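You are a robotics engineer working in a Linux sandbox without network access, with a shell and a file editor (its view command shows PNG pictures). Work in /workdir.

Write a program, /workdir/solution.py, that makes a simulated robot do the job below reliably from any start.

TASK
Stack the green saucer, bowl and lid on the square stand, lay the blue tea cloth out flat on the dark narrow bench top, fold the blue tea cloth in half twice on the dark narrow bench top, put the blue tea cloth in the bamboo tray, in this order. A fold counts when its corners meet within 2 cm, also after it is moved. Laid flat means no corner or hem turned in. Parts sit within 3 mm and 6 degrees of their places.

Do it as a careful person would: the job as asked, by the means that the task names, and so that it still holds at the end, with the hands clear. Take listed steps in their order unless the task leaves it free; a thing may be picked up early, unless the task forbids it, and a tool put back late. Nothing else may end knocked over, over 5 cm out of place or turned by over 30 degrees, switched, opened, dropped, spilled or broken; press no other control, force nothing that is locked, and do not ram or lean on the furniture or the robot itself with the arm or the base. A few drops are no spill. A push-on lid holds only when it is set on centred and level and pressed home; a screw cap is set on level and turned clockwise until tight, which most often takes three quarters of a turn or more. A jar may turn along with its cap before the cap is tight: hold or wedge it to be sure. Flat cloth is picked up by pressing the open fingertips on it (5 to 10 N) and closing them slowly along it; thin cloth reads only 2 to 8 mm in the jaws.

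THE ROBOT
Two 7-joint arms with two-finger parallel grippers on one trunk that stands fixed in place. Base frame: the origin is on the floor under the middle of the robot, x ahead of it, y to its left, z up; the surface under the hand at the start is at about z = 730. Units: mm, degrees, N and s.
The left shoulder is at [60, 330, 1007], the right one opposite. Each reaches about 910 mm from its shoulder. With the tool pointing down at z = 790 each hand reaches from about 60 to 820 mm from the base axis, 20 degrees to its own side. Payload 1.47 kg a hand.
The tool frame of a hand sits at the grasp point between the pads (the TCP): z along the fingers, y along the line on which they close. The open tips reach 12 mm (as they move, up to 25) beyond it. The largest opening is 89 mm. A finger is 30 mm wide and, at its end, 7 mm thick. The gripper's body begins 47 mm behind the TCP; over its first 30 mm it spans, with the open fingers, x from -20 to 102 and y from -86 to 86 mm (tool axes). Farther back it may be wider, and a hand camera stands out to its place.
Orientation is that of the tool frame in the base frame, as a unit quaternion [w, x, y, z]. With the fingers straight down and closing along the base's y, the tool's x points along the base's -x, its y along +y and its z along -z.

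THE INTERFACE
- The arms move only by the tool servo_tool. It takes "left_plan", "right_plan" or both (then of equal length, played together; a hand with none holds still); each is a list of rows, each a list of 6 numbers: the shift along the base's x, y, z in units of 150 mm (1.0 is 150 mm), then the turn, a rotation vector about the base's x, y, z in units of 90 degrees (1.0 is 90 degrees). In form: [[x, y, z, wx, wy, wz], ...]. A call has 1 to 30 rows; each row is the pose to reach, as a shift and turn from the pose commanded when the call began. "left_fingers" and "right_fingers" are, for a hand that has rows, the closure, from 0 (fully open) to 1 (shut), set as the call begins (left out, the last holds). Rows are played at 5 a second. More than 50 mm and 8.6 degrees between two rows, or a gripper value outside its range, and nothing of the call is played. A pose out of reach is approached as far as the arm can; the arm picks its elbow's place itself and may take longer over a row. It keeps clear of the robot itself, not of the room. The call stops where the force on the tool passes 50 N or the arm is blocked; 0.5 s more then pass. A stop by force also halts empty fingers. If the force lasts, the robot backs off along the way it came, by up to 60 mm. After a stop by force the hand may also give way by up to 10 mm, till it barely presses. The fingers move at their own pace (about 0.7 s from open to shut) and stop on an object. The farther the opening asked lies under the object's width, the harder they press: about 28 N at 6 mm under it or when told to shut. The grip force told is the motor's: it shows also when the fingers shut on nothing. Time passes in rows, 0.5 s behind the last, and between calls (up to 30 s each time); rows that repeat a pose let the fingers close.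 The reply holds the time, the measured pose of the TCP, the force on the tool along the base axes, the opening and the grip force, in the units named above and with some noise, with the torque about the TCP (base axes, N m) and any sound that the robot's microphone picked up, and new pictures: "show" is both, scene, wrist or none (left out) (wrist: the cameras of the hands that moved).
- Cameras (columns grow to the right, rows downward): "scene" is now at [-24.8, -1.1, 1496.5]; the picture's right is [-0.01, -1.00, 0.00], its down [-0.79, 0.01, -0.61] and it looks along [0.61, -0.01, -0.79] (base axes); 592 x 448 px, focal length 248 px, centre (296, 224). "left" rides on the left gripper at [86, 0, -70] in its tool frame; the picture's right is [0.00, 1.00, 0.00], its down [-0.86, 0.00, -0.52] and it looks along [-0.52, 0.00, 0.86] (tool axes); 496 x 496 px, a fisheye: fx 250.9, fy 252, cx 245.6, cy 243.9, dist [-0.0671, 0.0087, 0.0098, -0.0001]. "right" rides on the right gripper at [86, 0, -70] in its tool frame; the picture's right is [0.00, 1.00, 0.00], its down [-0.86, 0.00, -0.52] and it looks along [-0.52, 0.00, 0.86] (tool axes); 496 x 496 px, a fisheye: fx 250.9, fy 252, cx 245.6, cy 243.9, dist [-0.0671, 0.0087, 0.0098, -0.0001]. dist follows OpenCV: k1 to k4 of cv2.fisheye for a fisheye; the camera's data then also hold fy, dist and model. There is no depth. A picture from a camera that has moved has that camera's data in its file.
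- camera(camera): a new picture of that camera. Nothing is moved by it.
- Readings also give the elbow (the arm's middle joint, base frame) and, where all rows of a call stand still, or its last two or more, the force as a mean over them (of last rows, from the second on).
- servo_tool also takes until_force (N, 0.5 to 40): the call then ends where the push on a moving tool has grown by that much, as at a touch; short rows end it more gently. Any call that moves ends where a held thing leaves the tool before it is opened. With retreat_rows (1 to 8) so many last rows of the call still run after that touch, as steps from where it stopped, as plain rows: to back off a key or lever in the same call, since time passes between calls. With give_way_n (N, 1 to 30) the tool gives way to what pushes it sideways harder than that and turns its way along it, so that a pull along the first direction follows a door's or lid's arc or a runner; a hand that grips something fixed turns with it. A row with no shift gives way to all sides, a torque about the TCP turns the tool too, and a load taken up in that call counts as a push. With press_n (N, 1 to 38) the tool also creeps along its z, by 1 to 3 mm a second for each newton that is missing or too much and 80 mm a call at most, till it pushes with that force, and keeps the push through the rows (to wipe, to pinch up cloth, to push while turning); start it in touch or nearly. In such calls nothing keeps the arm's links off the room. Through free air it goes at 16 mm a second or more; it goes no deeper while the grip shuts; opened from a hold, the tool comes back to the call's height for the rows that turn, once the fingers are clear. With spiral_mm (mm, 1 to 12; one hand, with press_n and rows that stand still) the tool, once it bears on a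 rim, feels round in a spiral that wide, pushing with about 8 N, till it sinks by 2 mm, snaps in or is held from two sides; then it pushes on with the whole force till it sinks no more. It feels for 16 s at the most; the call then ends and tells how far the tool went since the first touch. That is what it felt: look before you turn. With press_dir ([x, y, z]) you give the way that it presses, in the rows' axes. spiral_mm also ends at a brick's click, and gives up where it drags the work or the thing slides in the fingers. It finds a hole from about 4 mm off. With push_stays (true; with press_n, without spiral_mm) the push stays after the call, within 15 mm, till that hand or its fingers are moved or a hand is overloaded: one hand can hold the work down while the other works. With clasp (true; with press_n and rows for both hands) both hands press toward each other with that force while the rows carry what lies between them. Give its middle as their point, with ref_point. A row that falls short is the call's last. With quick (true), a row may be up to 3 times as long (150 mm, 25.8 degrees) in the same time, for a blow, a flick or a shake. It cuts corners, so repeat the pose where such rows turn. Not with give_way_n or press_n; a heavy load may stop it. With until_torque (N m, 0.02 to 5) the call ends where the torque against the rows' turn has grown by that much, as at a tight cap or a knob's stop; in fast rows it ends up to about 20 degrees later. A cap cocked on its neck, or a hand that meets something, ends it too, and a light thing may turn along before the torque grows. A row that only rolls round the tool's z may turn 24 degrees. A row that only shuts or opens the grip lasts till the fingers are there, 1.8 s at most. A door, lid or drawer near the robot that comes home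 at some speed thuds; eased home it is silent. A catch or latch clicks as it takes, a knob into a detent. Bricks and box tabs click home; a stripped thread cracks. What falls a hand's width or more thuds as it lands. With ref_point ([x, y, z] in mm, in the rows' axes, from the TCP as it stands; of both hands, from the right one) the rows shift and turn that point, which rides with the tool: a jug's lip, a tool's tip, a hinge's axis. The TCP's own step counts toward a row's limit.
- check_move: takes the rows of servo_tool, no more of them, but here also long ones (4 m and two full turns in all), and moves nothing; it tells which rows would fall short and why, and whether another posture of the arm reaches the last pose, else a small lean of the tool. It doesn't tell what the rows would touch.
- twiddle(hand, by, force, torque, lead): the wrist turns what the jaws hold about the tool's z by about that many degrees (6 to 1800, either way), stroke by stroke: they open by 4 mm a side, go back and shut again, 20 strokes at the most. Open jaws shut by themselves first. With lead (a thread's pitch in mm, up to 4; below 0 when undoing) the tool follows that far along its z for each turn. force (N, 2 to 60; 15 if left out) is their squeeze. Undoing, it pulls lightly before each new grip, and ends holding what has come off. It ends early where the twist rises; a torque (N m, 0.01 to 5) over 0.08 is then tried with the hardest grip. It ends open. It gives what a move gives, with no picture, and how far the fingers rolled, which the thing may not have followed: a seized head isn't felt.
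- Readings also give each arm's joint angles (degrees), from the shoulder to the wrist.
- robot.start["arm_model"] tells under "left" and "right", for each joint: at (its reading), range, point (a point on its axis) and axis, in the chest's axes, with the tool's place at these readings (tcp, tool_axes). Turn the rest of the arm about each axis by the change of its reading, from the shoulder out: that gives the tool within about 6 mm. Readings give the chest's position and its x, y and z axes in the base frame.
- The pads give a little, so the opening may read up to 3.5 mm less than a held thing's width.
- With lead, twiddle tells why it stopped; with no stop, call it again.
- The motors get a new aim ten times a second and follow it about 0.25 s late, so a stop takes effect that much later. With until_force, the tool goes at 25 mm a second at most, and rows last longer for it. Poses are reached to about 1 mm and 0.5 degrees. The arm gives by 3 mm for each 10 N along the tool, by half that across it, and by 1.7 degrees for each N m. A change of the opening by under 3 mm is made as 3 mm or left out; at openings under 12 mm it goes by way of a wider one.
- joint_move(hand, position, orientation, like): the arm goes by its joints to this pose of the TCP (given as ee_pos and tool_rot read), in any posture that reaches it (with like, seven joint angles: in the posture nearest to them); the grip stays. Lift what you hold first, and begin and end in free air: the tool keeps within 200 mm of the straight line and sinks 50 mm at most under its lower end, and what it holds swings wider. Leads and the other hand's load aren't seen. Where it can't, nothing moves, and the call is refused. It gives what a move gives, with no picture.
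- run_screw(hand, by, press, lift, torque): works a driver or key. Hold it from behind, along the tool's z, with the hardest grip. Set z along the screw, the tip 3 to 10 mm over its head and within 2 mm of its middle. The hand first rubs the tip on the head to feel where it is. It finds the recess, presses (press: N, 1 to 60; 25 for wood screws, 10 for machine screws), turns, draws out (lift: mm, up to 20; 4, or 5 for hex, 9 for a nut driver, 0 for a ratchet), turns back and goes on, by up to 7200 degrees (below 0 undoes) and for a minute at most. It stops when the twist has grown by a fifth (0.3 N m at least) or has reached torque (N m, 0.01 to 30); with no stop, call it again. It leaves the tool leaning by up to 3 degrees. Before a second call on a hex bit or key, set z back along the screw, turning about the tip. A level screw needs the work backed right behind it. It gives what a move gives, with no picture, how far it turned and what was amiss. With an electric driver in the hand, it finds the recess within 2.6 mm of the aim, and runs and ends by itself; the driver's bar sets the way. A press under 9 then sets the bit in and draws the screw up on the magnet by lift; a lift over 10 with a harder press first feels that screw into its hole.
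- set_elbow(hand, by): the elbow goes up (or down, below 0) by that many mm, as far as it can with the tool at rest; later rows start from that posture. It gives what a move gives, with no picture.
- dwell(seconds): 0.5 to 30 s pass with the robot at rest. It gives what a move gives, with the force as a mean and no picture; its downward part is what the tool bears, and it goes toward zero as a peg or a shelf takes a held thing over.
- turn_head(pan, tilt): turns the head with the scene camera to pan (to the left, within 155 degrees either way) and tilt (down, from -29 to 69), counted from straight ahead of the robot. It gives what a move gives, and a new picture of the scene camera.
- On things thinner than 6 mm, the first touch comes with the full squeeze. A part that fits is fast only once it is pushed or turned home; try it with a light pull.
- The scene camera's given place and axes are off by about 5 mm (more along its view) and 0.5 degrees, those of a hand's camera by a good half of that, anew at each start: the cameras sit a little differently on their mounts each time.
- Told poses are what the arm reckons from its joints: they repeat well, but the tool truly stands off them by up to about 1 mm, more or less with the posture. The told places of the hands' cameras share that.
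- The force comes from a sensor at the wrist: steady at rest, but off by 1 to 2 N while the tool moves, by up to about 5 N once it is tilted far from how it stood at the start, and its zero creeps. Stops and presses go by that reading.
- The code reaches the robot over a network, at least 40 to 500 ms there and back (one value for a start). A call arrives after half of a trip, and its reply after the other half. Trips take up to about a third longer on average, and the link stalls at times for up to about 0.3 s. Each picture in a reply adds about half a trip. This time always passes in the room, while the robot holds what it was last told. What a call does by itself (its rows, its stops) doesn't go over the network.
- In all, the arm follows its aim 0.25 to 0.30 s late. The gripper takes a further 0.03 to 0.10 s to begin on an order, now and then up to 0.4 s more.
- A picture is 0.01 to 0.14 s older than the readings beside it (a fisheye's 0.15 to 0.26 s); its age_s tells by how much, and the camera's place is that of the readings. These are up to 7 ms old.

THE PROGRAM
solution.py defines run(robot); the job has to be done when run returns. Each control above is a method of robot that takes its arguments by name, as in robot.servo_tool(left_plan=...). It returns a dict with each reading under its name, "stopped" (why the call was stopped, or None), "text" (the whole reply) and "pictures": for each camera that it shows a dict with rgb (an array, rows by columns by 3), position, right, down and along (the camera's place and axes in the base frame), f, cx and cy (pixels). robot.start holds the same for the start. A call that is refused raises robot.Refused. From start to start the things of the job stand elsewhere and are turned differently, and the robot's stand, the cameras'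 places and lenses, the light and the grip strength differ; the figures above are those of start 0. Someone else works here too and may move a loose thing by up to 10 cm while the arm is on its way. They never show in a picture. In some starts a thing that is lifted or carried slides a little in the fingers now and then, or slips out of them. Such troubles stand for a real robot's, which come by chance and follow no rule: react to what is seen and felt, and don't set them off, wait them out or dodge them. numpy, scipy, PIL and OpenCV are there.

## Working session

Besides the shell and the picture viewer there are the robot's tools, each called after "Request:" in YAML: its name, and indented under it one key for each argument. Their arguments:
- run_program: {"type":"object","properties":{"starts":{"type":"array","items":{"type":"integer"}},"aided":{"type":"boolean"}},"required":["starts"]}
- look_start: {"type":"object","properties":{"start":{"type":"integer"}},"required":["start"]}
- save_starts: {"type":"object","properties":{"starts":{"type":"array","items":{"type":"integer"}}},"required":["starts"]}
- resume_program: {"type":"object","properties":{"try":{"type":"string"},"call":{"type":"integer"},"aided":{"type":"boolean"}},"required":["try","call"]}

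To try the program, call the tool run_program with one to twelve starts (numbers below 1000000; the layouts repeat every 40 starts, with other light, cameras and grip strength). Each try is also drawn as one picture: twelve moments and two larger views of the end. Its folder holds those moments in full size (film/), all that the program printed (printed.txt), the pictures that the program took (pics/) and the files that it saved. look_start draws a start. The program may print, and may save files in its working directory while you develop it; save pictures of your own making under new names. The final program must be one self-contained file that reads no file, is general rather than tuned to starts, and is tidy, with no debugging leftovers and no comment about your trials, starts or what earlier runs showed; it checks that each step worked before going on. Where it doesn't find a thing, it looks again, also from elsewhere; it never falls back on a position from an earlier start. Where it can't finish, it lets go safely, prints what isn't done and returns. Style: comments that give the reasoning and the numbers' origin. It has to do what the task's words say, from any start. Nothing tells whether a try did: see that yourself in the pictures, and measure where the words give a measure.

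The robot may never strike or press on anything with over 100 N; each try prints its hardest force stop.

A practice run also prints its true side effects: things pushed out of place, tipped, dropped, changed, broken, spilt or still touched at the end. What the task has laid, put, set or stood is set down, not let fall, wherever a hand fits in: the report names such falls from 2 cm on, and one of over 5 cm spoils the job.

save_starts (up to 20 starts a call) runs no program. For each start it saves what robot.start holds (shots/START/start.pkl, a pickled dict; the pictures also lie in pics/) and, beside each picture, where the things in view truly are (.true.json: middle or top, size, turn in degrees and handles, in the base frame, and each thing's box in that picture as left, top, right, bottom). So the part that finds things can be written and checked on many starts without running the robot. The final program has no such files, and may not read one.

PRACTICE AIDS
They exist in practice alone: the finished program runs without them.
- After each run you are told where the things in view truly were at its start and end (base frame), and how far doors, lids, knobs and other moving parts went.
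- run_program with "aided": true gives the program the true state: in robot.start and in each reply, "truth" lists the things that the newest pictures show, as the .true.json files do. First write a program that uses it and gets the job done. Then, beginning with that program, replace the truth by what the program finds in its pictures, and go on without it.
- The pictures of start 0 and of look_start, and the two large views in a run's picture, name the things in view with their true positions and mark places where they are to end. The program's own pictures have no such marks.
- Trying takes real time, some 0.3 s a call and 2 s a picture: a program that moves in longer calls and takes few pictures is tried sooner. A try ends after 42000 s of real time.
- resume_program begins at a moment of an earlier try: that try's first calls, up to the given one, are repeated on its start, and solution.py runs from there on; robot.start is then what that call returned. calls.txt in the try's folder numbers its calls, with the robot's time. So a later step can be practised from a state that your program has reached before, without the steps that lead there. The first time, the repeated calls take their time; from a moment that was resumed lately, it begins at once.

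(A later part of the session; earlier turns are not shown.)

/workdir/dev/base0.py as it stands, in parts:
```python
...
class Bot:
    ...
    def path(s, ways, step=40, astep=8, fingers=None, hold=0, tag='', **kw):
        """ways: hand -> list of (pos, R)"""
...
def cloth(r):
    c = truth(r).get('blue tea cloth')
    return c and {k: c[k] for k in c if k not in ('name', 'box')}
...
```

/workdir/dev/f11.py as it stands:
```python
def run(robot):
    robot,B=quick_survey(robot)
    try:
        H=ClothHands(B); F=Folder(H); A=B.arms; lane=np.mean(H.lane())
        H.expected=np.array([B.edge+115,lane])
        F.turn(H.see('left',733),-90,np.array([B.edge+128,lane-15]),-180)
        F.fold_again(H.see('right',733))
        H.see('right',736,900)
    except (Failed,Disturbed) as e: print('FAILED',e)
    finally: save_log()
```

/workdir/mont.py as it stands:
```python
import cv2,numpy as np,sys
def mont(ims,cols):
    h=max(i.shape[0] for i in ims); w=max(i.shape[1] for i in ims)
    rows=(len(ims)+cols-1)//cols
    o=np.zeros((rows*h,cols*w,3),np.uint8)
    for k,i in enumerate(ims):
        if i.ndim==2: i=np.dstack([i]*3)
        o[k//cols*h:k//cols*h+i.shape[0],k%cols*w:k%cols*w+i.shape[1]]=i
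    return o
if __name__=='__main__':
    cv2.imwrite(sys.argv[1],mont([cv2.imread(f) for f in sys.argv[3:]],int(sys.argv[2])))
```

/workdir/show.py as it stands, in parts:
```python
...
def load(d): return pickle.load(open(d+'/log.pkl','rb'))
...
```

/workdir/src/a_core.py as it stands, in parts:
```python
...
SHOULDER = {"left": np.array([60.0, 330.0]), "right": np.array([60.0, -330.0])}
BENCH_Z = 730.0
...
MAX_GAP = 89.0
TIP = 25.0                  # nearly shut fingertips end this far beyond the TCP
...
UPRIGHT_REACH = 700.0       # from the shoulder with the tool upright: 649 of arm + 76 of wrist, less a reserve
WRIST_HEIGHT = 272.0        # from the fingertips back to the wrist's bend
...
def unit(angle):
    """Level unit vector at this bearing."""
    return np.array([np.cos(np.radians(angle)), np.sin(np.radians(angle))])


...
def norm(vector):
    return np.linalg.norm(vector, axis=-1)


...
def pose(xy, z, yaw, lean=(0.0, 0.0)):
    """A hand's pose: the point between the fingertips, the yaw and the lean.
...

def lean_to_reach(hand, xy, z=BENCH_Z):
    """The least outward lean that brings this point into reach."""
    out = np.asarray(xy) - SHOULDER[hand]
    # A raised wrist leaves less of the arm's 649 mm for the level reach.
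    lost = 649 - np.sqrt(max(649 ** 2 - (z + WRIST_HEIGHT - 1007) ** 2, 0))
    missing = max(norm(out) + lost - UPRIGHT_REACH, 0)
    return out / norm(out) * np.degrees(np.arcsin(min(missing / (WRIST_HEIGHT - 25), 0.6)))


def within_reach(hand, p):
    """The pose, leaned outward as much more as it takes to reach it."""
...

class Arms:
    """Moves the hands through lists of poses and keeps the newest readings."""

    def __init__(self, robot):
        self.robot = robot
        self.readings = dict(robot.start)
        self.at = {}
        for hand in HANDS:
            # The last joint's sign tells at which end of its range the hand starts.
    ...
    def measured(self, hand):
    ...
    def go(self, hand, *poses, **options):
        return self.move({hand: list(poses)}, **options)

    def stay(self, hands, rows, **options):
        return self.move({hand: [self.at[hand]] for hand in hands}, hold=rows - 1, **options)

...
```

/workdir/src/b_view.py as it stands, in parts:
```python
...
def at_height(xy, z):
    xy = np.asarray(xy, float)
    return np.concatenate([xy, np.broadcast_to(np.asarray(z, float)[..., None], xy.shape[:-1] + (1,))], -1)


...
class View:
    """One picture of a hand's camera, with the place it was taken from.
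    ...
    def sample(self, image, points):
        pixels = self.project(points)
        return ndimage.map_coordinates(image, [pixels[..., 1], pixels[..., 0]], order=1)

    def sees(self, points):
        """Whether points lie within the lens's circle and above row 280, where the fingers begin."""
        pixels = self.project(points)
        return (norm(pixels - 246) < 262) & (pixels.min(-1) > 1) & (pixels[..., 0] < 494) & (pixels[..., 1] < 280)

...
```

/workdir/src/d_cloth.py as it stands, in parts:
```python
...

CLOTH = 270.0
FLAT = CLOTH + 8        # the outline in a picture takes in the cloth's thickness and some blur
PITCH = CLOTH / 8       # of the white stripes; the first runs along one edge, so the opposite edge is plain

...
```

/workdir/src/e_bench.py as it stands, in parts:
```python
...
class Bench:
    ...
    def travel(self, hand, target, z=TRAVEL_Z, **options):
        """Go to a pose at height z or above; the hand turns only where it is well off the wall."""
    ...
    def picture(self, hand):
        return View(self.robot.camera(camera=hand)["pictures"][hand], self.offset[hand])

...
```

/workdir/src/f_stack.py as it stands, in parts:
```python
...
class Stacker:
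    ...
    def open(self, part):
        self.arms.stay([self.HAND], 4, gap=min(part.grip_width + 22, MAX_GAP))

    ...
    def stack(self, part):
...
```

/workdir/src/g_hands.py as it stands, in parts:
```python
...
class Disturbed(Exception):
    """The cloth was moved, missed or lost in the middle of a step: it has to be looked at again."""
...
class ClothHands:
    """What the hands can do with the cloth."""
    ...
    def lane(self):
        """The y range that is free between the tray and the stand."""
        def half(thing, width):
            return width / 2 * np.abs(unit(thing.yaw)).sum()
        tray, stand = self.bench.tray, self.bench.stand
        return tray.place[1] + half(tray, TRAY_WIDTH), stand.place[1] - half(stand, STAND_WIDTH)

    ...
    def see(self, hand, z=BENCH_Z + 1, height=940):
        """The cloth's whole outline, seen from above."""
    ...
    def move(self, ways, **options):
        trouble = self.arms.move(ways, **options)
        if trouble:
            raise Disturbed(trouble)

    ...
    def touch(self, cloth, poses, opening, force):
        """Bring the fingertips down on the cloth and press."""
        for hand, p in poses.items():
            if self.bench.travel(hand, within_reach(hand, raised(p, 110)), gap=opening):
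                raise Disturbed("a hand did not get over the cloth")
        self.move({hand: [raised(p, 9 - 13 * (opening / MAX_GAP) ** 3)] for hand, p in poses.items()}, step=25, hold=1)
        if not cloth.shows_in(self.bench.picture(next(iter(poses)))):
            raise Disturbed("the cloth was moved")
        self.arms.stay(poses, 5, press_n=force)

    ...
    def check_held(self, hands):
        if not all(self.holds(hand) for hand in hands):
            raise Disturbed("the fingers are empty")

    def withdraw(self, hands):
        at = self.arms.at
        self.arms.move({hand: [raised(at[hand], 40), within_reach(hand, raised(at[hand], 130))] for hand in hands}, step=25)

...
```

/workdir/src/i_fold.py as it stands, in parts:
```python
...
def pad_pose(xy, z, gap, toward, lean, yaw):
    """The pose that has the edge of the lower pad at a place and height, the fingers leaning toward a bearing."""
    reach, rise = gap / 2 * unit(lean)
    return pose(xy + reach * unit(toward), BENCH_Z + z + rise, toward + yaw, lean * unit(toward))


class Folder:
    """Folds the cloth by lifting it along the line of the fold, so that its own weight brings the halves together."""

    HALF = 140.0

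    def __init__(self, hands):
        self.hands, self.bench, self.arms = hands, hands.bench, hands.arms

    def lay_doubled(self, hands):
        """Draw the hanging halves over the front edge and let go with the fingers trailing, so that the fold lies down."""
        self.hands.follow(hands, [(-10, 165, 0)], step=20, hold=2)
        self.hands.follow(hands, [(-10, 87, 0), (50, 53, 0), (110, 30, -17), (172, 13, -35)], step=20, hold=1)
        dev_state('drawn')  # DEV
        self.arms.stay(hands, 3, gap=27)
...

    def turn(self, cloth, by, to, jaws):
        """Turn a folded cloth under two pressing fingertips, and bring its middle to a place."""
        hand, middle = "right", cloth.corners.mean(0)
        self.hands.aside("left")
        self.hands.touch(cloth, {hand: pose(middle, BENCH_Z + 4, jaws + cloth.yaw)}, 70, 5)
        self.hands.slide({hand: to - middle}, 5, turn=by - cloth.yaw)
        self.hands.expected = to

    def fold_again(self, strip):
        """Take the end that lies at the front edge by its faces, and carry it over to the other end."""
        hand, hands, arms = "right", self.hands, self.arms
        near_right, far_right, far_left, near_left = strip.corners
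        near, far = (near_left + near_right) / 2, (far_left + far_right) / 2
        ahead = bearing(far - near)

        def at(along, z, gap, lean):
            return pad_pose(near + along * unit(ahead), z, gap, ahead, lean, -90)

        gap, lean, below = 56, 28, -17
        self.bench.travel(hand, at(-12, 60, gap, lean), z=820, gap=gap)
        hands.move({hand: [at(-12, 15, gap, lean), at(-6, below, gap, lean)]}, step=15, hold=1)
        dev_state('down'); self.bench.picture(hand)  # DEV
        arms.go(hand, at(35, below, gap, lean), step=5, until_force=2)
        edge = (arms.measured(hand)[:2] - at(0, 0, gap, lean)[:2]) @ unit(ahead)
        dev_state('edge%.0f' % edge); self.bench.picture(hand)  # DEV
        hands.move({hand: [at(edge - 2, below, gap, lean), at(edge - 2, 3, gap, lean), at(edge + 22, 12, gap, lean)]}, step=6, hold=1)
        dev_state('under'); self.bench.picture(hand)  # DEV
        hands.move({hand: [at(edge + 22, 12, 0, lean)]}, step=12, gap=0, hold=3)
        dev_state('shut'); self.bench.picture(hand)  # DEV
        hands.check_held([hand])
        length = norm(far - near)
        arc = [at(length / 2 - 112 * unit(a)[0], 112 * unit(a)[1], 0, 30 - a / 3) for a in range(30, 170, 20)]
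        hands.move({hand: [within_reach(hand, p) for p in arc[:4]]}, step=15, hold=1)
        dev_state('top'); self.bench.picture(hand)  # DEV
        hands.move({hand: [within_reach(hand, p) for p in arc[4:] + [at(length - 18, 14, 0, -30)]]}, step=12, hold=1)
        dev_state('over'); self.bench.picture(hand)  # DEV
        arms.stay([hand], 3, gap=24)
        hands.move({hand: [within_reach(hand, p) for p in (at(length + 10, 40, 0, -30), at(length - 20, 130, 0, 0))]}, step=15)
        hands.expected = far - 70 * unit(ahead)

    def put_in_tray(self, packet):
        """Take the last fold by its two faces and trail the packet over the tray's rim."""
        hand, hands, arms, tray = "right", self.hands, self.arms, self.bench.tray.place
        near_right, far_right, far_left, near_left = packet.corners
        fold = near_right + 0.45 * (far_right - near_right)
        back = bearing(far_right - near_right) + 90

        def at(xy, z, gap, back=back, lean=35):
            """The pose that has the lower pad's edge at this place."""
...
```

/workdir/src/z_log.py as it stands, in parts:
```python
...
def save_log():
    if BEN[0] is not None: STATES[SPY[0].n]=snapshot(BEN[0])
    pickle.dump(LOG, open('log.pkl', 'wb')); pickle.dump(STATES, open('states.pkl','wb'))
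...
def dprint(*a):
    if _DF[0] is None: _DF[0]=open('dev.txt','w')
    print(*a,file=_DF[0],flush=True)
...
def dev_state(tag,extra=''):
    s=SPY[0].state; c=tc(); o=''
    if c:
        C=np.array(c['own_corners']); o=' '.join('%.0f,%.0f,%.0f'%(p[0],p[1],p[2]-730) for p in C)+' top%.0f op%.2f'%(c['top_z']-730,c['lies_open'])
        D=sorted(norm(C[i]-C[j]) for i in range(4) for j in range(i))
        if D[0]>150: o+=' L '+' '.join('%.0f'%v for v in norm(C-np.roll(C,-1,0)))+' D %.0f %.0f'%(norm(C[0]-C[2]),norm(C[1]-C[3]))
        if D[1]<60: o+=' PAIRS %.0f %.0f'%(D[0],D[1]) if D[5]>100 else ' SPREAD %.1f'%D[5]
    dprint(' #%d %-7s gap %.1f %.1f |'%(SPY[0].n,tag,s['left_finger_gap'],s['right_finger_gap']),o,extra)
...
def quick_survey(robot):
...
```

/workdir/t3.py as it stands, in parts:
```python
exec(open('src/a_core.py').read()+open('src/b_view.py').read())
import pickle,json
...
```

```bash
cd /workdir; cat src/b_view.py; cat src/c_find.py; cat mk.sh dl.sh lp.py; ls runs 2>/dev/null | tail -5; ls
```

```text
# ---------------------------------------------------------------- pictures

def tints(rgb):
    """Brightness, ln(R/G) and ln(B/G). Shade and exposure hardly change the two ratios."""
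    r, g, b = np.moveaxis(np.log(cv2.GaussianBlur(rgb, (0, 0), 1.0) + 4), -1, 0)
    return (r + g + b) / 3, r - g, b - g


def at_height(xy, z):
    xy = np.asarray(xy, float)
    return np.concatenate([xy, np.broadcast_to(np.asarray(z, float)[..., None], xy.shape[:-1] + (1,))], -1)


def grid(centre, half, step):
    """Points in rows along x and columns along y."""
    ticks = np.arange(-round(half / step), round(half / step) + 1) * step
    return np.stack(np.meshgrid(centre[0] + ticks, centre[1] + ticks, indexing="ij"), -1)


class View:
    """One picture of a hand's camera, with the place it was taken from.

    `offset` is how far the camera sits off its told place, along its own axes.
    """

    def __init__(self, picture, offset=(0.0, 0.0, 0.0)):
        self.picture = picture
        self.axes = np.array([picture["right"], picture["down"], picture["along"]], float)
        self.place = np.array(picture["position"], float) + np.asarray(offset) @ self.axes
        # The gripper's white body fills the foot of the picture and shows the colour cast.
        rgb = np.asarray(picture["rgb"], np.float32)
        white = np.median(rgb[440:470, 200:300].reshape(-1, 3), axis=0)
        self.rgb = rgb * (white.mean() / white)
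        self.light, self.red, self.blue = tints(self.rgb)
        # Edges as complex numbers: twice the normal's direction, and a size that levels off toward 1.
        # Wood's grain is mostly in the brightness, so a change of hue counts for more.
        slopes = [np.dot([1j, 1], np.stack(np.gradient(c), 1)) for c in (self.light, 2.5 * self.red, 2.5 * self.blue)]
        size = np.sqrt(sum(np.abs(s) ** 2 for s in slopes)) + 1e-6
        self.edges = sum(s ** 2 for s in slopes) / (size * (size + 0.06))

    def project(self, points):
        """Pixels (column, row) of base-frame points, by OpenCV's fisheye model."""
        pic = self.picture
        ray = (np.asarray(points, float) - self.place) @ self.axes.T
        across = np.maximum(norm(ray[..., :2]), 1e-9)
        angle = np.arctan2(across, ray[..., 2])
        bent = np.minimum(angle, 1.3)   # the polynomial means nothing outside the picture
        scale = angle * np.polyval([*pic["dist"][::-1], 1.0], bent ** 2) / across
        return np.stack([pic["cx"] + pic["f"] * ray[..., 0] * scale, pic["cy"] + pic["fy"] * ray[..., 1] * scale], -1)

    def sample(self, image, points):
        pixels = self.project(points)
        return ndimage.map_coordinates(image, [pixels[..., 1], pixels[..., 0]], order=1)

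    def sees(self, points):
        """Whether points lie within the lens's circle and above row 280, where the fingers begin."""
        pixels = self.project(points)
        return (norm(pixels - 246) < 262) & (pixels.min(-1) > 1) & (pixels[..., 0] < 494) & (pixels[..., 1] < 280)

    def support(self, outline, places):
        """How well an outline runs along the picture's edges, from -1 to 1, at each of these places."""
        points, tangents = outline
        points = np.asarray(places, float)[..., None, :] + points
        pixels = self.project(points)
        along = (self.project(points + tangents) - pixels) @ [1, 1j]
        edges = ndimage.map_coordinates(self.edges, [pixels[..., 1], pixels[..., 0]], order=1)
        return -np.real(edges * np.conj(along / np.abs(along)) ** 2).mean(-1)

    def fit(self, outline, near, within, depth=0.0):
        """The best place for an outline `within` so far of `near` (and `depth` in height), and its support."""
        step = max(norm(near - self.place) / 160, 1.1)    # a pixel and a half: finer than an edge is wide
        places = np.vstack([at_height(grid(near, within, step).reshape(-1, 2), near[2] + dz)
                            for dz in np.linspace(-depth, depth, 2 * int(depth / step) + 1)])
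        best = places[np.argmax(self.support(outline, places))]
        free = np.eye(3)[:3 if depth else 2]
        shift, support = climb(lambda s: self.support(outline, best + s @ free), np.full(len(free), step))
        return best + shift @ free, support

    def fit_tilted(self, outline, near):
        """Like `fit`, for a thing that may be tilted about its outline's middle: place, degrees of tilt, support."""
        middle = outline[0].mean(axis=0)

        def turned(tilt):
            turn = Rotation.from_rotvec([*tilt, 0], degrees=True)
            return turn.apply(outline[0] - middle) + middle, turn.apply(outline[1])

        best = near, 0.0, -1.0
        for tilt in [np.zeros(2), *(10 * unit(np.arange(0, 360, 60)).T)]:
            place = self.fit(turned(tilt), near, 10, depth=6)[0]
            change, support = climb(lambda c: self.support(turned(tilt + c[3:]), place + c[:3]), [1, 1, 1, 3, 3])
            if support > best[2] and abs(place[2] + change[2] - near[2]) < 12:
                best = place + change[:3], norm(tilt + change[3:]), support
            if support > 0.63:      # as good as a true fit gets
                break
        return best


def climb(score, steps):
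    """The change of some parameters, from zero, that gives the nearest peak of a score; and that peak."""
    simplex = np.vstack([np.zeros(len(steps)), np.diag(steps)])
    found = minimize(lambda change: -score(change), simplex[0], method="Nelder-Mead",
                     options={"initial_simplex": simplex, "xatol": 0.03, "fatol": 1e-4})
    return found.x, -found.fun


def circle(radius, z):
    """An outline: its points and their tangents."""
    angles = np.arange(0, 360, 6)
    return at_height(radius * unit(angles).T, z), at_height(unit(angles + 90).T, 0)


def square(width, yaw, z):
    sides = np.repeat(yaw + np.arange(0, 360, 90), 30)
    along = np.tile(np.linspace(-0.42, 0.42, 30), 4)    # short of the corners, which may be rounded
    return at_height(width * (unit(sides) / 2 + along * unit(sides + 90)).T, z), at_height(unit(sides + 90).T, 0)


def joined(*outlines):
    return tuple(np.concatenate(column) for column in zip(*outlines))


# ---------------------------------------------------------------- finding the rigid things

class Part(NamedTuple):
    """A round part. Heights count from its foot."""
    name: str
    rings: tuple        # (radius, height) of the circles that show from above, the widest first
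    height: float
    red: tuple          # range of its glaze's ln(R/G); the bench has about +0.2
    grip_height: float  # of the TCP: the pads on the rim or the knob, the fingertips off the seat
    grip_width: float
    seat: float         # of its foot above the bench, once it is stacked
    lip: float          # seen aslant in the fingers, its thick lip makes it look this much too far away

    @property
    def radius(self):
        return self.rings[0][0]

    @property
    def outline(self):
        return joined(*(circle(*ring) for ring in self.rings))


PARTS = (Part("green saucer", ((40.2, 18.5), (34.3, 18.5), (18.2, 10)), 19, (-0.7, -0.33), 23.5, 80, 9, 0.9),
         Part("bowl", ((36.2, 47), (27.3, 39.5)), 47, (-0.32, -0.08), 40, 72, 14, 1.8),
         Part("lid", ((30.2, 2), (9, 24.5)), 26, (-0.55, -0.2), 42, 18, 54, 0.4))
STAND_WIDTH, STAND_HEIGHT, RECESS_RADIUS = 120.0, 14.0, 24.0
TRAY_WIDTH, TRAY_HEIGHT, TRAY_FLOOR = 190.0, 18.0, 5.0


class Square(NamedTuple):
    """Where the stand or the tray is: the middle of its foot, and its yaw."""
    place: np.ndarray
    yaw: float


def stand_outline(yaw):
    return joined(square(STAND_WIDTH, yaw, STAND_HEIGHT), circle(RECESS_RADIUS, STAND_HEIGHT))


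def tray_outline(yaw):
    return square(TRAY_WIDTH, yaw, TRAY_HEIGHT)


def find_wall(view):
    """The x at which the bench's brown ends at the grey wall, or None."""
    xs = np.arange(50.0, 1200.0)
    points = np.stack(np.meshgrid(xs, view.place[1] + np.arange(-80, 81, 4), [BENCH_Z], indexing="ij"), -1)
    brown = np.cumsum((view.sample(view.red - view.blue, points) > 0.15).mean(axis=(1, 2)))
    ends = np.arange(int(BENCH_DEPTH), len(xs) - 30)
    before = (brown[ends] - brown[ends - int(BENCH_DEPTH)]) / BENCH_DEPTH
    behind = (brown[ends + 30] - brown[ends]) / 30
    best = np.argmax(before - behind)
    return xs[ends[best]] if before[best] - behind[best] > 0.45 else None


def bench_points(view, wall, z, step):
    """A grid at height z under the camera, and which of its points are over the bench and in view."""
    points = at_height(grid((wall - BENCH_DEPTH / 2, view.place[1]), 320, step), z)
    return points, view.sees(points) & (np.abs(points[..., 0] - wall + BENCH_DEPTH / 2) < BENCH_DEPTH / 2)


def blobs(mask, points, least, most):
    """The points of each patch whose area lies in this range."""
    cell = (points[1, 0, 0] - points[0, 0, 0]) ** 2
    labels, count = ndimage.label(ndimage.binary_fill_holes(ndimage.binary_opening(mask)))
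    areas = np.bincount(labels.ravel()) * cell
    return [points[labels == i] for i in range(1, count + 1) if least < areas[i] < most]


def fit_square(view, outline_at, near, yaws, within):
    """The best Square near a place, of these yaws and then refined, and its support."""
    places = at_height(grid(near, within, 1.5).reshape(-1, 2), BENCH_Z)
    supports = np.array([view.support(outline_at(yaw), places) for yaw in yaws])
    yaw, place = (values[i] for values, i in zip((yaws, places), np.unravel_index(supports.argmax(), supports.shape)))
    change, support = climb(lambda c: view.support(outline_at(yaw + c[2]), place + [c[0], c[1], 0]), [1.0, 1.0, 1.0])
    return Square(place + [change[0], change[1], 0], yaw + change[2]), support


def find_stand(view, wall):
    """The stand's wood is much like the bench's, so it is found by its recess and then by its sides."""
    points, free = bench_points(view, wall, BENCH_Z, 2.0)
    free &= view.sample(view.red - view.blue, points + [0, 0, STAND_HEIGHT]) > 0.3
    rings = np.zeros(free.shape)
    rings[free] = view.support(tuple(part[::2] for part in circle(RECESS_RADIUS, STAND_HEIGHT)), points[free])
    peaks = np.flatnonzero((rings == ndimage.maximum_filter(rings, 15)) & (rings > 0.12))
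    fits = [fit_square(view, stand_outline, points.reshape(-1, 3)[i], np.arange(0, 90, 2.0), 1.5)
            for i in peaks[np.argsort(-rings.flat[peaks])[:4]]]
    return best_of(fits, 0.3)


def find_tray(view, wall):
    """The tray is a square patch of wood that is much brighter and yellower than the bench."""
    points, free = bench_points(view, wall, BENCH_Z + TRAY_HEIGHT, 2.0)
    yellow = view.sample(view.light - 2 * view.blue, points)
    fits = []
    for patch in blobs(free & (yellow > np.percentile(yellow[free], 30) + 0.4), points, 12000, 45000):
        centre, _, yaw = cv2.minAreaRect(patch[:, :2].astype(np.float32))
        fits.append(fit_square(view, tray_outline, centre, yaw + np.arange(-2, 2.1), 6))
    return best_of(fits, 0.45)


def glazed(view, part, place):
    """Whether the part's green is seen at this place."""
    inside = place + np.vstack([circle(share * part.radius, part.rings[0][1])[0] for share in (0.5, 0.7)])
    return view.sees(inside).all() and part.red[0] < np.median(view.sample(view.red, inside)) < part.red[1]


def find_part(view, wall, part, stand):
    """Where a part's foot is, or None: on the bench, or else on the stand, where it may sit askew."""
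    points, free = bench_points(view, wall, BENCH_Z + part.rings[0][1], 2.0)
    green = free & (view.sample(view.red, points) < -0.02) & (view.sample(view.blue, points) < 0.02)
    area = np.pi * part.radius ** 2
    fits = [view.fit(part.outline, np.append(patch.mean(0)[:2], BENCH_Z), 16)
            for patch in blobs(green, points, 0.35 * area, 1.7 * area)]
    # A part's own outline has a support of 0.63 or more, and that of another part seldom over 0.55.
    found = best_of([fit for fit in fits if glazed(view, part, fit[0]) and norm(fit[0] - stand) > 70], 0.55)
    if found is None:
        starts = (view.fit(part.outline, stand + [0, 0, z], 60)[0] for z in (part.seat, STAND_HEIGHT))
        fits = [view.fit_tilted(part.outline, start)[::2] for start in starts]
        found = best_of([fit for fit in fits if glazed(view, part, fit[0]) and fit[0][2] > BENCH_Z + 3], 0.55)
    return found


def best_of(fits, least):
    found, support = max(fits, key=lambda fit: fit[1], default=(None, 0))
    return found if support > least else None
#!/bin/bash
# mk.sh NAME [run_dir call]
cat src/[a-y]_*.py src/z_log.py dev/$1.py > solution.py
if [ -n "$2" ]; then python3 - >> solution.py <<P
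import pickle,json
s=pickle.load(open('runs/$2/states.pkl','rb'))[$3]; s['n']=$3
print('STATE='+json.dumps(s,default=float))
P
else echo "STATE=None" >> solution.py; fi
python3 -m py_compile solution.py
#!/bin/bash
# dev.txt of the newest N runs
for d in $(ls -d runs/*_start* | sort -V | tail -${1:-1}); do echo "== $d"; grep -v '^edge' $d/dev.txt | head -${2:-30} | cut -c1-190; done
# lp.py N cols size: last N wrist pictures of the newest run(s)
import sys,glob,cv2,re
from mont import mont
n,cols,size=map(int,sys.argv[1:4]); k=int(sys.argv[4]) if len(sys.argv)>4 else 1
ds=sorted(glob.glob('runs/*_start*'),key=lambda d:(int(d[5:].split('_')[0]),d))[-k:]
fs=[f for d in ds for f in sorted(glob.glob(d+'/pics/*t.png'))[-n:]]
cv2.imwrite('v/a.png',mont([cv2.resize(cv2.imread(f)[10:390,56:436],(size,size),interpolation=cv2.INTER_AREA) for f in fs],cols))
052_start5
053_start5
054_start5
055_start5
056_start5
__pycache__
cv.py
dev
dl.sh
kin.py
last.sh
lay.py
lp.py
mk.sh
mont.py
pics
pr.sh
runs
shots
show.py
sm.sh
solution.py
src
start0
t10.py
t11.py
t12.py
t13.py
t14.py
t15.py
t16.py
t2.py
t3.py
t4.py
t5.py
t6.py
t7.py
t8.py
t9.py
tab.py
tv.py
v
```

```bash
cd /workdir; ./dl.sh 3 14; ls runs | wc -l; ls runs/056_start5; cat runs/056_start5/printed.txt | head -20; sed -n 100,135p runs/056_start5/calls.txt | cut -c1-170
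```

```text
== runs/054_start5
 #121 see     gap 26.9 26.2 | 388,-56,1 381,-59,4 378,-56,3 376,-47,1 top15 op0.26 SPREAD 15.0 | d 146 142 w 147 143 dent 4.4
z0 2.229407611943884 0.8
 #125 -10,1   gap 26.9 39.7 | 388,-56,1 380,-59,4 378,-56,3 375,-47,1 top15 op0.26 SPREAD 15.8 
 #127 -18,9   gap 26.9 39.7 | 386,-56,1 379,-59,4 376,-56,3 374,-47,1 top23 op0.25 SPREAD 15.0 
 #129 -23,1   gap 26.9 39.7 | 377,-56,1 369,-59,4 367,-56,3 365,-47,1 top16 op0.26 SPREAD 15.0 
 #131 -30,7   gap 26.9 39.7 | 372,-56,1 365,-59,4 362,-56,3 360,-47,1 top22 op0.26 SPREAD 15.0 
 #133 -35,1   gap 26.9 39.7 | 364,-56,1 357,-59,4 354,-56,3 352,-47,1 top16 op0.26 SPREAD 15.0 
 #135 shut    gap 26.9 3.2 | 362,-58,1 358,-60,4 354,-57,3 351,-48,1 top14 op0.27 SPREAD 14.9 
 #137 up      gap 26.9 2.9 | 451,-57,27 420,-56,26 433,-52,19 452,-46,19 top162 op0.06 SPREAD 34.2 
== runs/055_start5
 #99 see     gap 26.9 26.9 | 350,-140,6 352,134,3 353,137,1 350,-140,3 top6 op0.53 PAIRS 3 4 | d 142 141 w 280 279 dent 5.6
 #111 pinched gap 26.9 2.6 | 347,-93,5 354,94,3 356,108,2 350,-101,3 top41 op0.38 PAIRS 9 14 
 #112 up      gap 26.9 2.6 | 426,62,20 437,88,17 437,85,2 435,77,3 top152 op0.08 SPREAD 31.2 
 #113 drawn   gap 26.9 2.6 | 425,37,1 433,45,5 436,59,1 446,58,1 top43 op0.24 SPREAD 29.7 
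 #117 see     gap 26.9 26.2 | 425,37,1 433,46,5 436,60,1 446,58,1 top28 op0.26 SPREAD 29.7 | d 142 146 w 155 140 dent 10.3
 #121 under   gap 26.9 39.7 | 423,43,1 431,52,4 434,66,1 445,64,1 top28 op0.25 SPREAD 30.4 
 #123 shut    gap 26.9 2.6 | 424,46,1 430,55,4 435,68,1 445,67,1 top27 op0.25 SPREAD 29.7 
 #125 in      gap 26.9 2.6 | 429,-204,6 435,-202,9 441,-188,6 450,-188,6 top30 op0.26 SPREAD 26.4 
 #130 see     gap 26.9 24.3 | 429,-204,6 435,-201,9 441,-188,6 450,-188,6 top27 op0.27 SPREAD 26.4 | d 142 142 w 149 141 dent 10.7
== runs/056_start5
 #99 see     gap 26.9 26.9 | 350,-140,6 352,134,3 353,137,1 350,-140,3 top6 op0.53 PAIRS 3 4 | d 142 141 w 280 279 dent 5.6
 #108 see     gap 26.9 70.1 | 286,37,5 558,63,3 561,62,1 286,37,2 top6 op0.51 PAIRS 3 4 | d 261 277 w 144 142 dent 4.1
 #111 down    gap 26.9 56.0 | 286,37,5 558,63,3 561,62,1 286,37,2 top6 op0.51 PAIRS 3 4 
 #113 edge-1  gap 26.9 56.0 | 286,37,5 558,63,3 561,62,1 286,37,2 top6 op0.51 PAIRS 3 4 
 #115 under   gap 26.9 56.0 | 312,39,31 558,63,3 561,62,1 311,38,29 top31 op0.47 PAIRS 2 4 
 #117 shut    gap 26.9 0.0 | 316,40,30 558,63,3 561,62,1 312,36,28 top30 op0.47 PAIRS 4 6 
76
calls.txt
dev.txt
film
film.png
log.pkl
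pics
printed.txt
solution.py
states.pkl
FAILED the fingers are empty
100 228.0 s servo_tool
101 232.5 s servo_tool
102 234.5 s servo_tool
103 234.8 s camera
104 236.8 s servo_tool
105 239.9 s servo_tool
106 241.9 s servo_tool
107 244.0 s servo_tool
108 244.3 s camera
109 250.5 s servo_tool
110 253.3 s servo_tool
111 255.6 s servo_tool
112 255.9 s camera
113 257.5 s servo_tool
114 257.9 s camera
115 261.1 s servo_tool
116 261.4 s camera
117 263.6 s servo_tool
118 263.9 s camera
```

```bash
cd /workdir; python3 - <<'P'
import json
t=json.load(open('shots/5/pics/000_scene.true.json')) if __import__('os').path.exists('shots/5/pics/000_scene.true.json') else None
import glob
print(glob.glob('shots/5/pics/*'))
if t:
    for x in (t if isinstance(t,list) else t['things']):
        print(json.dumps(x)[:600])
P
```

```text
['shots/5/pics/000_scene.png', 'shots/5/pics/000_left.json', 'shots/5/pics/000_left.png', 'shots/5/pics/000_scene.json', 'shots/5/pics/000_scene.true.json', 'shots/5/pics/000_right.true.json', 'shots/5/pics/000_right.png', 'shots/5/pics/000_left.true.json', 'shots/5/pics/000_right.json']
{"name": "square brewing stand", "centre": [564.0, 241.0, 737.0], "size": [120.0, 120.0, 14.0], "yaw": 133.0, "tilt": 0, "foot_top_z": [730.0, 744.0], "box": [199, 189, 252, 232]}
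{"name": "green saucer", "centre": [523.0, 412.0, 739.0], "size": [80.0, 78.0, 19.0], "yaw": -14.0, "tilt": 0, "foot_top_z": [730.0, 749.0], "box": [154, 206, 180, 226]}
{"name": "brewing bowl", "centre": [396.0, 398.0, 753.0], "size": [72.0, 70.0, 47.0], "yaw": -38.0, "tilt": 0, "foot_top_z": [730.0, 777.0], "box": [143, 236, 169, 260]}
{"name": "brewing bowl lid", "centre": [372.0, 276.0, 743.0], "size": [59.0, 59.0, 26.0], "yaw": -160.0, "tilt": 0, "foot_top_z": [730.0, 756.0], "box": [191, 254, 213, 273]}
{"name": "blue tea cloth", "centre": [547.0, -3.0, 748.0], "corners": [[468.0, 24.0, 731.0], [568.0, -135.0, 731.0], [652.0, -25.0, 731.0], [614.0, 91.0, 731.0]], "top_z": 790.0, "own_corners": [[526.0, -46.0, 733.0], [513.0, 74.0, 731.0], [614.0, 91.0, 731.0], [568.0, -135.0, 731.0]], "lies_open": 0.35, "box": [274, 192, 342, 238]}
{"name": "dark narrow bench top", "top": [524.0, -265.0, 730.0], "size": [1450.0, 428.0], "yaw": -90.0}
{"name": "cloth tray", "top": [500.0, -255.0, 735.0], "size": [180.0, 180.0], "yaw": -90.0}
{"name": "bamboo tray", "centre": [500.0, -255.0, 739.0], "size": [190.0, 190.0, 18.0], "yaw": -90.0, "tilt": 0, "foot_top_z": [730.0, 748.0], "box": [350, 204, 422, 259]}
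```

```bash
cd /workdir; python3 lp.py 4 4 300
```

```text
(no output)
```

View /workdir/v/a.png

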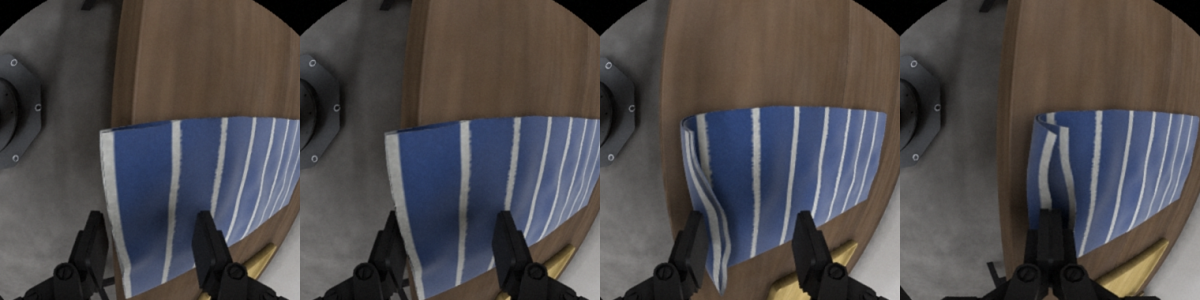

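```bash
cd /workdir; python3 - <<'P'
import re
s=open('src/d_cloth.py').read()
s=s.replace("""CLOTH = 270.0
FLAT = CLOTH + 8        # the outline in a picture takes in the cloth's thickness and some blur
PITCH = CLOTH / 8       # of""","""FULL = 280.0            # the cloth's side when it is quite smooth
CLOTH = 270.0           # and with the crinkles that it has from lying in a heap
FLAT = CLOTH + 8        # the outline in a picture takes in the cloth's thickness and some blur
PITCH = CLOTH / 8       # of""")
open('src/d_cloth.py','w').write(s)
s=open('src/i_fold.py').read()
a=s.index("    def fold_again"); b=s.index("    def put_in_tray")
s=s[:a]+'''    def fold_again(self, strip):
        """Take the end that overhangs the front edge by its faces, and carry it over to the other end."""
        hand, hands, arms = "right", self.hands, self.arms
        far, ahead = strip.corners[1:3].mean(0), strip.yaw
        near = far - FULL * unit(ahead)

        def at(along, z, gap, lean):
            return pad_pose(near + along * unit(ahead), z, gap, ahead, lean, -90)

        gap, lean, below = 56, 28, -17
        meet = (2 - below) * np.tan(np.radians(lean))
        self.bench.travel(hand, at(-10, 60, gap, lean), z=820, gap=gap)
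        hands.move({hand: [at(-10, 15, gap, lean), at(-8, below, gap, lean), at(meet, below, gap, lean), at(meet + 3, 0, gap, lean),
                           at(17, 3, gap, lean)]}, step=8, hold=1)
        dev_state('under'); self.bench.picture(hand)  # DEV
        for gap in np.arange(gap - 14, 10, -14):
            hands.move({hand: [at(17, 3, gap, lean)]}, gap=gap, hold=1)
        dev_state('nearly'); self.bench.picture(hand)  # DEV
        arms.stay([hand], 3, gap=0)
        dev_state('shut'); self.bench.picture(hand)  # DEV
        hands.check_held([hand])
        length = FULL
        arc = [at(length / 2 - 112 * unit(a)[0], 112 * unit(a)[1], 0, 30 - a / 3) for a in range(30, 170, 20)]
        hands.move({hand: [within_reach(hand, p) for p in arc[:4]]}, step=15, hold=1)
        dev_state('top'); self.bench.picture(hand)  # DEV
        hands.move({hand: [within_reach(hand, p) for p in arc[4:] + [at(length - 22, 14, 0, -30)]]}, step=12, hold=1)
        dev_state('over'); self.bench.picture(hand)  # DEV
        arms.stay([hand], 3, gap=24)
        hands.move({hand: [within_reach(hand, p) for p in (at(length + 10, 40, 0, -30), at(length - 20, 130, 0, 0))]}, step=15)
        hands.expected = far - 70 * unit(ahead)

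'''+s[b:]
open('src/i_fold.py','w').write(s)
s=open('dev/f11.py').read().replace('B.edge+128','B.edge+113')
open('dev/f11.py','w').write(s)
P
./mk.sh f11 043_start5 97
```

```text
(no output)
```

Request:
resume_program:
  try: "043_start5"
  call: 97
  aided: true

```text
start 5: the program ran to its end; ended at 277 s after 27 calls; force stops 0; side effects: none; picture: runs/057_start5/film.png
truly, at the start (base frame, mm): square brewing stand middle [564.0, 241.0, 737.0], turned 133.0 degrees; green saucer middle [523.0, 412.0, 739.0], turned -14.0 degrees; brewing bowl middle [396.0, 398.0, 753.0], turned -38.0 degrees; brewing bowl lid middle [372.0, 276.0, 743.0], turned -160.0 degrees; blue tea cloth middle [547.0, -3.0, 748.0], its own corners [[526.0, -46.0, 733.0], [513.0, 74.0, 731.0], [614.0, 91.0, 731.0], [568.0, -135.0, 731.0]], 35% lying open; dark narrow bench top top [524.0, -265.0, 730.0], turned -90.0 degrees; cloth tray top [500.0, -255.0, 735.0], turned -90.0 degrees; bamboo tray middle [500.0, -255.0, 739.0], turned -90.0 degrees
truly, at the end (base frame, mm): square brewing stand middle [624.0, 280.0, 737.0], turned 133.0 degrees; green saucer middle [523.0, 412.0, 739.0], turned -14.0 degrees; brewing bowl middle [396.0, 398.0, 753.0], turned -38.0 degrees; brewing bowl lid middle [372.0, 276.0, 743.0], turned -160.0 degrees; blue tea cloth middle [470.0, 0.0, 737.0], its own corners [[545.0, 62.0, 746.0], [537.0, 68.0, 733.0], [540.0, 68.0, 731.0], [398.0, 60.0, 731.0]], 31% lying open; dark narrow bench top top [524.0, -265.0, 730.0], turned -90.0 degrees; cloth tray top [500.0, -255.0, 735.0], turned -90.0 degrees; bamboo tray middle [500.0, -255.0, 739.0], turned -90.0 degrees; lotus bud middle [427.0, 712.0, 796.0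], turned -90.0 degrees; small pink petal middle [288.0, 697.0, 769.0], turned 0.0 degrees; small pink petal middle [358.0, 731.0, 769.0], turned 0.0 degrees; petal rack middle [353.0, 765.0, 740.0], turned -90.0 degrees; small pink petal middle [288.0, 765.0, 769.0], turned 0.0 degrees; brass incense cup middle [503.0, 770.0, 739.0], turned -90.0 degrees; small pink petal middle [358.0, 799.0, 769.0], turned 0.0 degrees
FAILED out of reach
```

```bash
cd /workdir; ./dl.sh; python3 lp.py 6 3 300
```

```text
== runs/057_start5
 #99 see     gap 26.9 26.9 | 350,-140,6 352,134,3 353,137,1 350,-140,3 top6 op0.53 PAIRS 3 4 | d 142 141 w 280 279 dent 5.6
 #108 see     gap 26.9 70.7 | 273,31,-14 537,68,3 540,68,1 275,30,-18 top6 op0.50 PAIRS 4 5 | d 242 264 w 145 142 dent 3.0
 #111 under   gap 26.9 55.7 | 278,22,-16 537,68,3 540,68,1 279,22,-20 top17 op0.49 PAIRS 4 4 
 #115 nearly  gap 26.9 13.4 | 272,21,-15 537,68,3 540,68,1 274,30,-19 top15 op0.51 PAIRS 4 10 
 #117 shut    gap 26.9 8.3 | 269,19,-13 536,68,3 540,68,1 272,29,-18 top16 op0.51 PAIRS 4 12 
 #119 top     gap 26.9 1.9 | 373,25,119 536,68,3 540,68,1 362,61,1 top124 op0.38 
 #121 over    gap 26.9 1.9 | 515,58,33 537,68,3 540,68,1 402,64,3 top39 op0.30 PAIRS 4 39 
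   [124] right hand out of reach, approached as far as the arm can: row 3 (row 3: the arm is stretched; short by 14.0 mm and 0.0 degrees)
```

View /workdir/v/a.png

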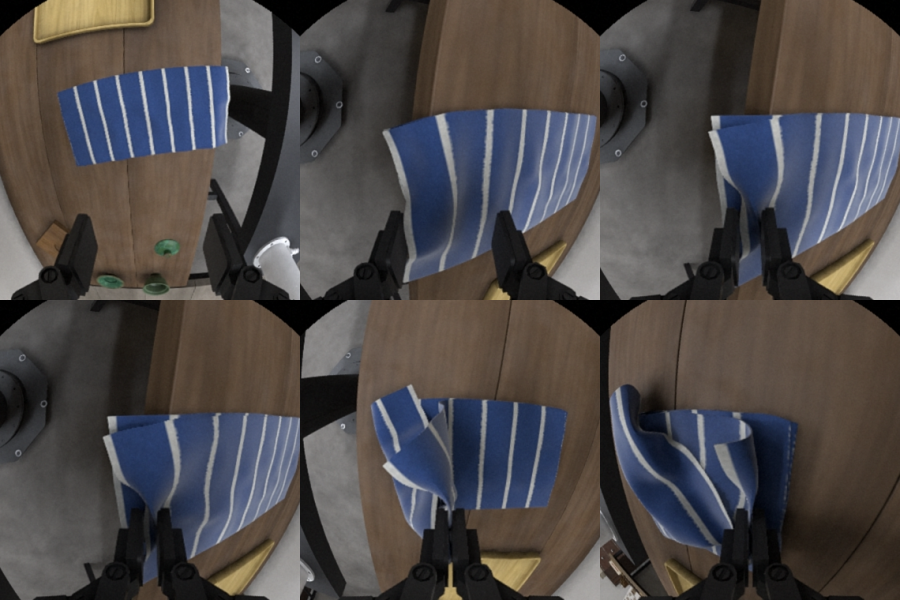

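```bash
cd /workdir; cat > t17.py <<'P'
import pickle,glob,sys,re
src=''.join(open(f).read() for f in sorted(glob.glob('src/[a-e]_*.py')))
exec(src)
def find_edge(view, near):
    xs = near + np.arange(-25, 25, 0.5)
    points = np.stack(np.meshgrid(xs, view.place[1] + np.arange(-150, 151, 3), [BENCH_Z], indexing="ij"), -1)[:, :, 0]
    warm = view.sample(view.red - view.blue, points)
    plain = view.sees(points).all(0) & (warm[-16:].min(0) > 0.15) & (np.abs(warm[:16]).max(0) < 0.15)
    if plain.sum() < 10: return None,0
    profile = warm[:, plain].mean(1)
    return xs[np.argmax(profile > (profile[:16].mean() + profile[-16:].mean()) / 2)],plain.sum()
for d in sorted(glob.glob('runs/*_start*')):
    try: L=pickle.load(open(d+'/log.pkl','rb'))
    except Exception: continue
    o=[]
    for l in L:
        if 'offset' not in l: continue
        t=l['truth'].get('dark narrow bench top')
        if not t: continue
        e=t['top'][0]-214-11
        h,p=next(iter(l['pictures'].items()))
        v=View(p); v.place=v.place+l['offset']
        x,n=find_edge(v,e+4)
        o.append('%s%s(%d,%d)'%(h[0],'-' if x is None else '%.1f'%(x-e),n,v.place[0]-e))
    if o: print(d[5:],int(e),' '.join(o[:6]))
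P
python3 t17.py | tail -40
```

```text
032_start1 199 l-6.5(83,275)
032_start5 299 l0.5(88,282)
033_start1 199 l-7.0(85,274) l-(0,148)
033_start5 299 l0.5(88,278) l3.5(23,153)
034_start1 199 l-6.5(84,275) l2.5(26,148) l2.0(52,147) l2.5(34,148) l2.0(42,148)
034_start5 299 l0.5(88,278) l2.0(91,153) l2.5(90,152) l2.0(92,152) l3.0(38,151)
035_start1 199 l-(0,148) l2.5(16,148)
036_start5 299 l3.0(23,152) l4.0(23,151)
037_start5 299 l3.5(23,153)
038_start5 299 l3.5(23,153) l3.5(27,153) l2.0(101,151) l2.5(101,182)
039_start1 199 l-7.0(86,274) l2.0(35,148) l2.0(51,148) l2.0(38,147)
039_start5 299 l0.5(88,282) l3.0(22,156) l3.0(20,156) l1.5(94,156)
040_start1 199 l-6.5(86,274) l-5.0(20,183) l2.5(13,148) l-2.5(42,198) l3.0(41,148)
040_start5 299 l0.5(87,282) l4.0(30,216) l2.5(20,154) l-(0,201) l3.0(19,155)
041_start4 299 l0.5(89,256) l2.0(83,175) l2.0(88,180) l1.5(88,175) l1.5(91,191) l1.5(89,190)
041_start5 299 l1.5(92,248) l2.5(20,126) l2.5(31,166) l2.0(56,165) l2.0(90,116) r-0.5(63,116)
042_start5 299 l2.5(35,249) l2.0(90,117)
043_start5 299 l2.5(37,249) l1.0(75,166) l1.5(101,117)
044_start5 299 l1.0(101,117) r-0.5(99,116) r-1.5(89,200)
045_start5 299 l1.5(99,117)
046_start5 299 l1.5(99,117) r-0.5(95,117)
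048_start5 299 l1.5(99,117) r-0.5(93,119)
049_start5 299 l1.5(99,117) r-0.5(93,117)
050_start5 299 l1.5(99,117) r-0.5(93,117)
051_start5 299 r-1.0(94,135) r-1.0(91,175)
052_start5 299 r-0.5(92,135) r-1.5(89,199)
053_start5 299 r-0.5(92,135)
054_start5 299 r-0.5(92,135)
055_start5 299 l1.5(99,117) r-1.0(90,201) r-1.0(90,201)
056_start5 299 l1.5(99,117) r0.0(52,127)
057_start5 299 l1.5(99,117) r0.5(52,112)
```

```bash
cd /workdir; python3 - <<'P'
s=open('src/a_core.py').read()
a=s.index("def lean_to_reach"); b=s.index("class Arms")
s=s[:a]+'''def least_lean(hand, xy, z):
    """The way out from the shoulder, and the least lean that way (below 0: inward) at which a point is reached."""
    out = np.asarray(xy) - SHOULDER[hand]
    # A raised wrist leaves less of the arm's 649 mm for the level reach.
    lost = 649 - np.sqrt(max(649 ** 2 - (z + WRIST_HEIGHT - 1007) ** 2, 0))
    missing = norm(out) + lost - UPRIGHT_REACH
    return out / norm(out), np.degrees(np.arcsin(np.clip(missing / (WRIST_HEIGHT - 25 * np.sign(missing)), -1, 0.6)))


def lean_to_reach(hand, xy, z=BENCH_Z):
    out, least = least_lean(hand, xy, z)
    return out * max(least, 0)


def within_reach(hand, p):
    """The pose, leaned outward as much more as it takes to reach it."""
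    out, least = least_lean(hand, p[:2], p[2])
    return pose(p, p[2], p[3], p[4:] + out * max(least - p[4:] @ out, 0))


def short_by(gap):
    """How much less far than TIP the fingertips reach at an opening: they swing out on an arc."""
    return 13 * (gap / MAX_GAP) ** 3


'''+s[b:]
open('src/a_core.py','w').write(s)
s=open('src/g_hands.py').read()
s=s.replace("9 - 13 * (opening / MAX_GAP) ** 3","9 - short_by(opening)")
open('src/g_hands.py','w').write(s)
s=open('src/c_find.py').read()
s=s.replace('''def bench_points(''','''def find_edge(view, near):
    """The x of the bench's front edge, seen from above the bench wherever nothing lies across it; else `near`."""
    xs = near + np.arange(-25, 25, 0.5)
    points = at_height(np.stack(np.meshgrid(xs, view.place[1] + np.arange(-150, 151, 3), indexing="ij"), -1), BENCH_Z)
    warm = view.sample(view.red - view.blue, points)
    bare = view.sees(points).all(0) & (warm[-16:].min(0) > 0.15) & (np.abs(warm[:16]).max(0) < 0.15)
    if bare.sum() < 10:
        return near
    profile = warm[:, bare].mean(1)
    return xs[np.argmax(profile > (profile[:16].mean() + profile[-16:].mean()) / 2)]


def bench_points(''')
open('src/c_find.py','w').write(s)

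s=open('src/i_fold.py').read()
s=s.replace('''    reach, rise = gap / 2 * unit(lean)
''','''    reach, rise = gap / 2 * unit(lean) + short_by(gap) * unit(lean - 90)
''')
a=s.index("    def fold_again"); b=s.index("    def put_in_tray")
s=s[:a]+'''    def overhang(self):
        """Turn the strip so that it lies along x with its near end a little over the front edge."""
        hands = self.hands
        for _ in range(5):
            strip = hands.see("right", BENCH_Z + 3)
            edge = find_edge(strip.view, self.bench.edge)
            goal = np.array([edge - self.OVERHANG + FULL / 2, np.mean(hands.lane()) - 10])
            if strip.widths.mean() > strip.depths.mean():
                self.turn(strip, strip.corners.mean(0), -92, goal, -180)
                continue
            middle = strip.corners[1:3].mean(0) - FULL / 2 * unit(strip.yaw)
            dprint('   over %.1f yaw %.1f'%(goal[0]-middle[0]+self.OVERHANG,strip.yaw))  # DEV
            if abs(middle[0] - goal[0]) < 3 and abs(strip.yaw) < 3:
                return strip
            self.turn(strip, middle, 0, [goal[0], middle[1]], -270)
        raise Disturbed("the strip could not be placed")

    def fold_again(self, strip):
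        """Take the end that overhangs the front edge by its faces, and carry it over to the other end."""
        hand, hands, arms = "right", self.hands, self.arms
        far, ahead = strip.corners[1:3].mean(0), strip.yaw
        near = far - FULL * unit(ahead)

        def at(along, z, gap, lean):
            return pad_pose(near + along * unit(ahead), z, gap, ahead, lean, -90)

        gap, lean, below = 70, 28, -22
        self.bench.travel(hand, at(-10, 60, gap, lean), z=820, gap=gap)
        hands.move({hand: [at(-10, 15, gap, lean), at(-8, below, gap, lean), at(2, below, gap, lean)]}, step=12, hold=1)
        arms.go(hand, at(12, below, gap, lean), step=4, until_force=3)
        under = (arms.measured(hand)[:2] - at(0, 0, gap, lean)[:2]) @ unit(ahead) - 1
        depth = under / unit(lean)[1]
        dev_state('under%.0f' % under); self.bench.picture(hand)  # DEV
        hands.move({hand: [at(under, below, gap, lean), at(under, 2, gap, lean), at(depth - 4, 3, gap, lean)]}, step=8, hold=1)
        dev_state('up'); self.bench.picture(hand)  # DEV
        for gap in np.arange(gap - 14, 10, -14):
            hands.move({hand: [at(depth - 4, 3, gap, lean)]}, gap=gap, hold=1)
        arms.stay([hand], 3, gap=0)
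        dev_state('shut'); self.bench.picture(hand)  # DEV
        hands.check_held([hand])
        radius = FULL / 2 - depth - 4
        arc = [at(FULL / 2 - radius * unit(a)[0], radius * unit(a)[1], 0, 30 - a / 4) for a in range(30, 170, 20)]
        hands.move({hand: [within_reach(hand, p) for p in arc[:4]]}, step=15, hold=1)
        dev_state('top'); self.bench.picture(hand)  # DEV
        hands.move({hand: [within_reach(hand, p) for p in arc[4:] + [at(FULL - depth, 12, 0, -10)]]}, step=12, hold=1)
        dev_state('over'); self.bench.picture(hand)  # DEV
        arms.stay([hand], 3, gap=40)
        hands.withdraw([hand])
        hands.expected = far - 70 * unit(ahead)

'''+s[b:]
s=s.replace('''    def turn(self, cloth, by, to, jaws):
        """Turn a folded cloth under two pressing fingertips, and bring its middle to a place."""
        hand, middle = "right", cloth.corners.mean(0)
''','''    def turn(self, cloth, middle, by, to, jaws):
        """Turn a folded cloth under two pressing fingertips, and bring its middle to a place."""
        hand = "right"
''').replace("self.hands.expected = to","self.hands.expected = np.asarray(to)").replace("    HALF = 140.0\n","    HALF = 140.0\n    OVERHANG = 14.0\n")
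open('src/i_fold.py','w').write(s)
open('dev/f11.py','w').write('''def run(robot):
    robot,B=quick_survey(robot)
    try:
        H=ClothHands(B); F=Folder(H); A=B.arms; lane=np.mean(H.lane())
        H.expected=np.array([B.edge+115,lane])
        F.fold_again(F.overhang())
        H.see('right',736,900)
    except (Failed,Disturbed) as e: print('FAILED',e)
    finally: save_log()
''')
P
./mk.sh f11 043_start5 97
```

```text
(no output)
```

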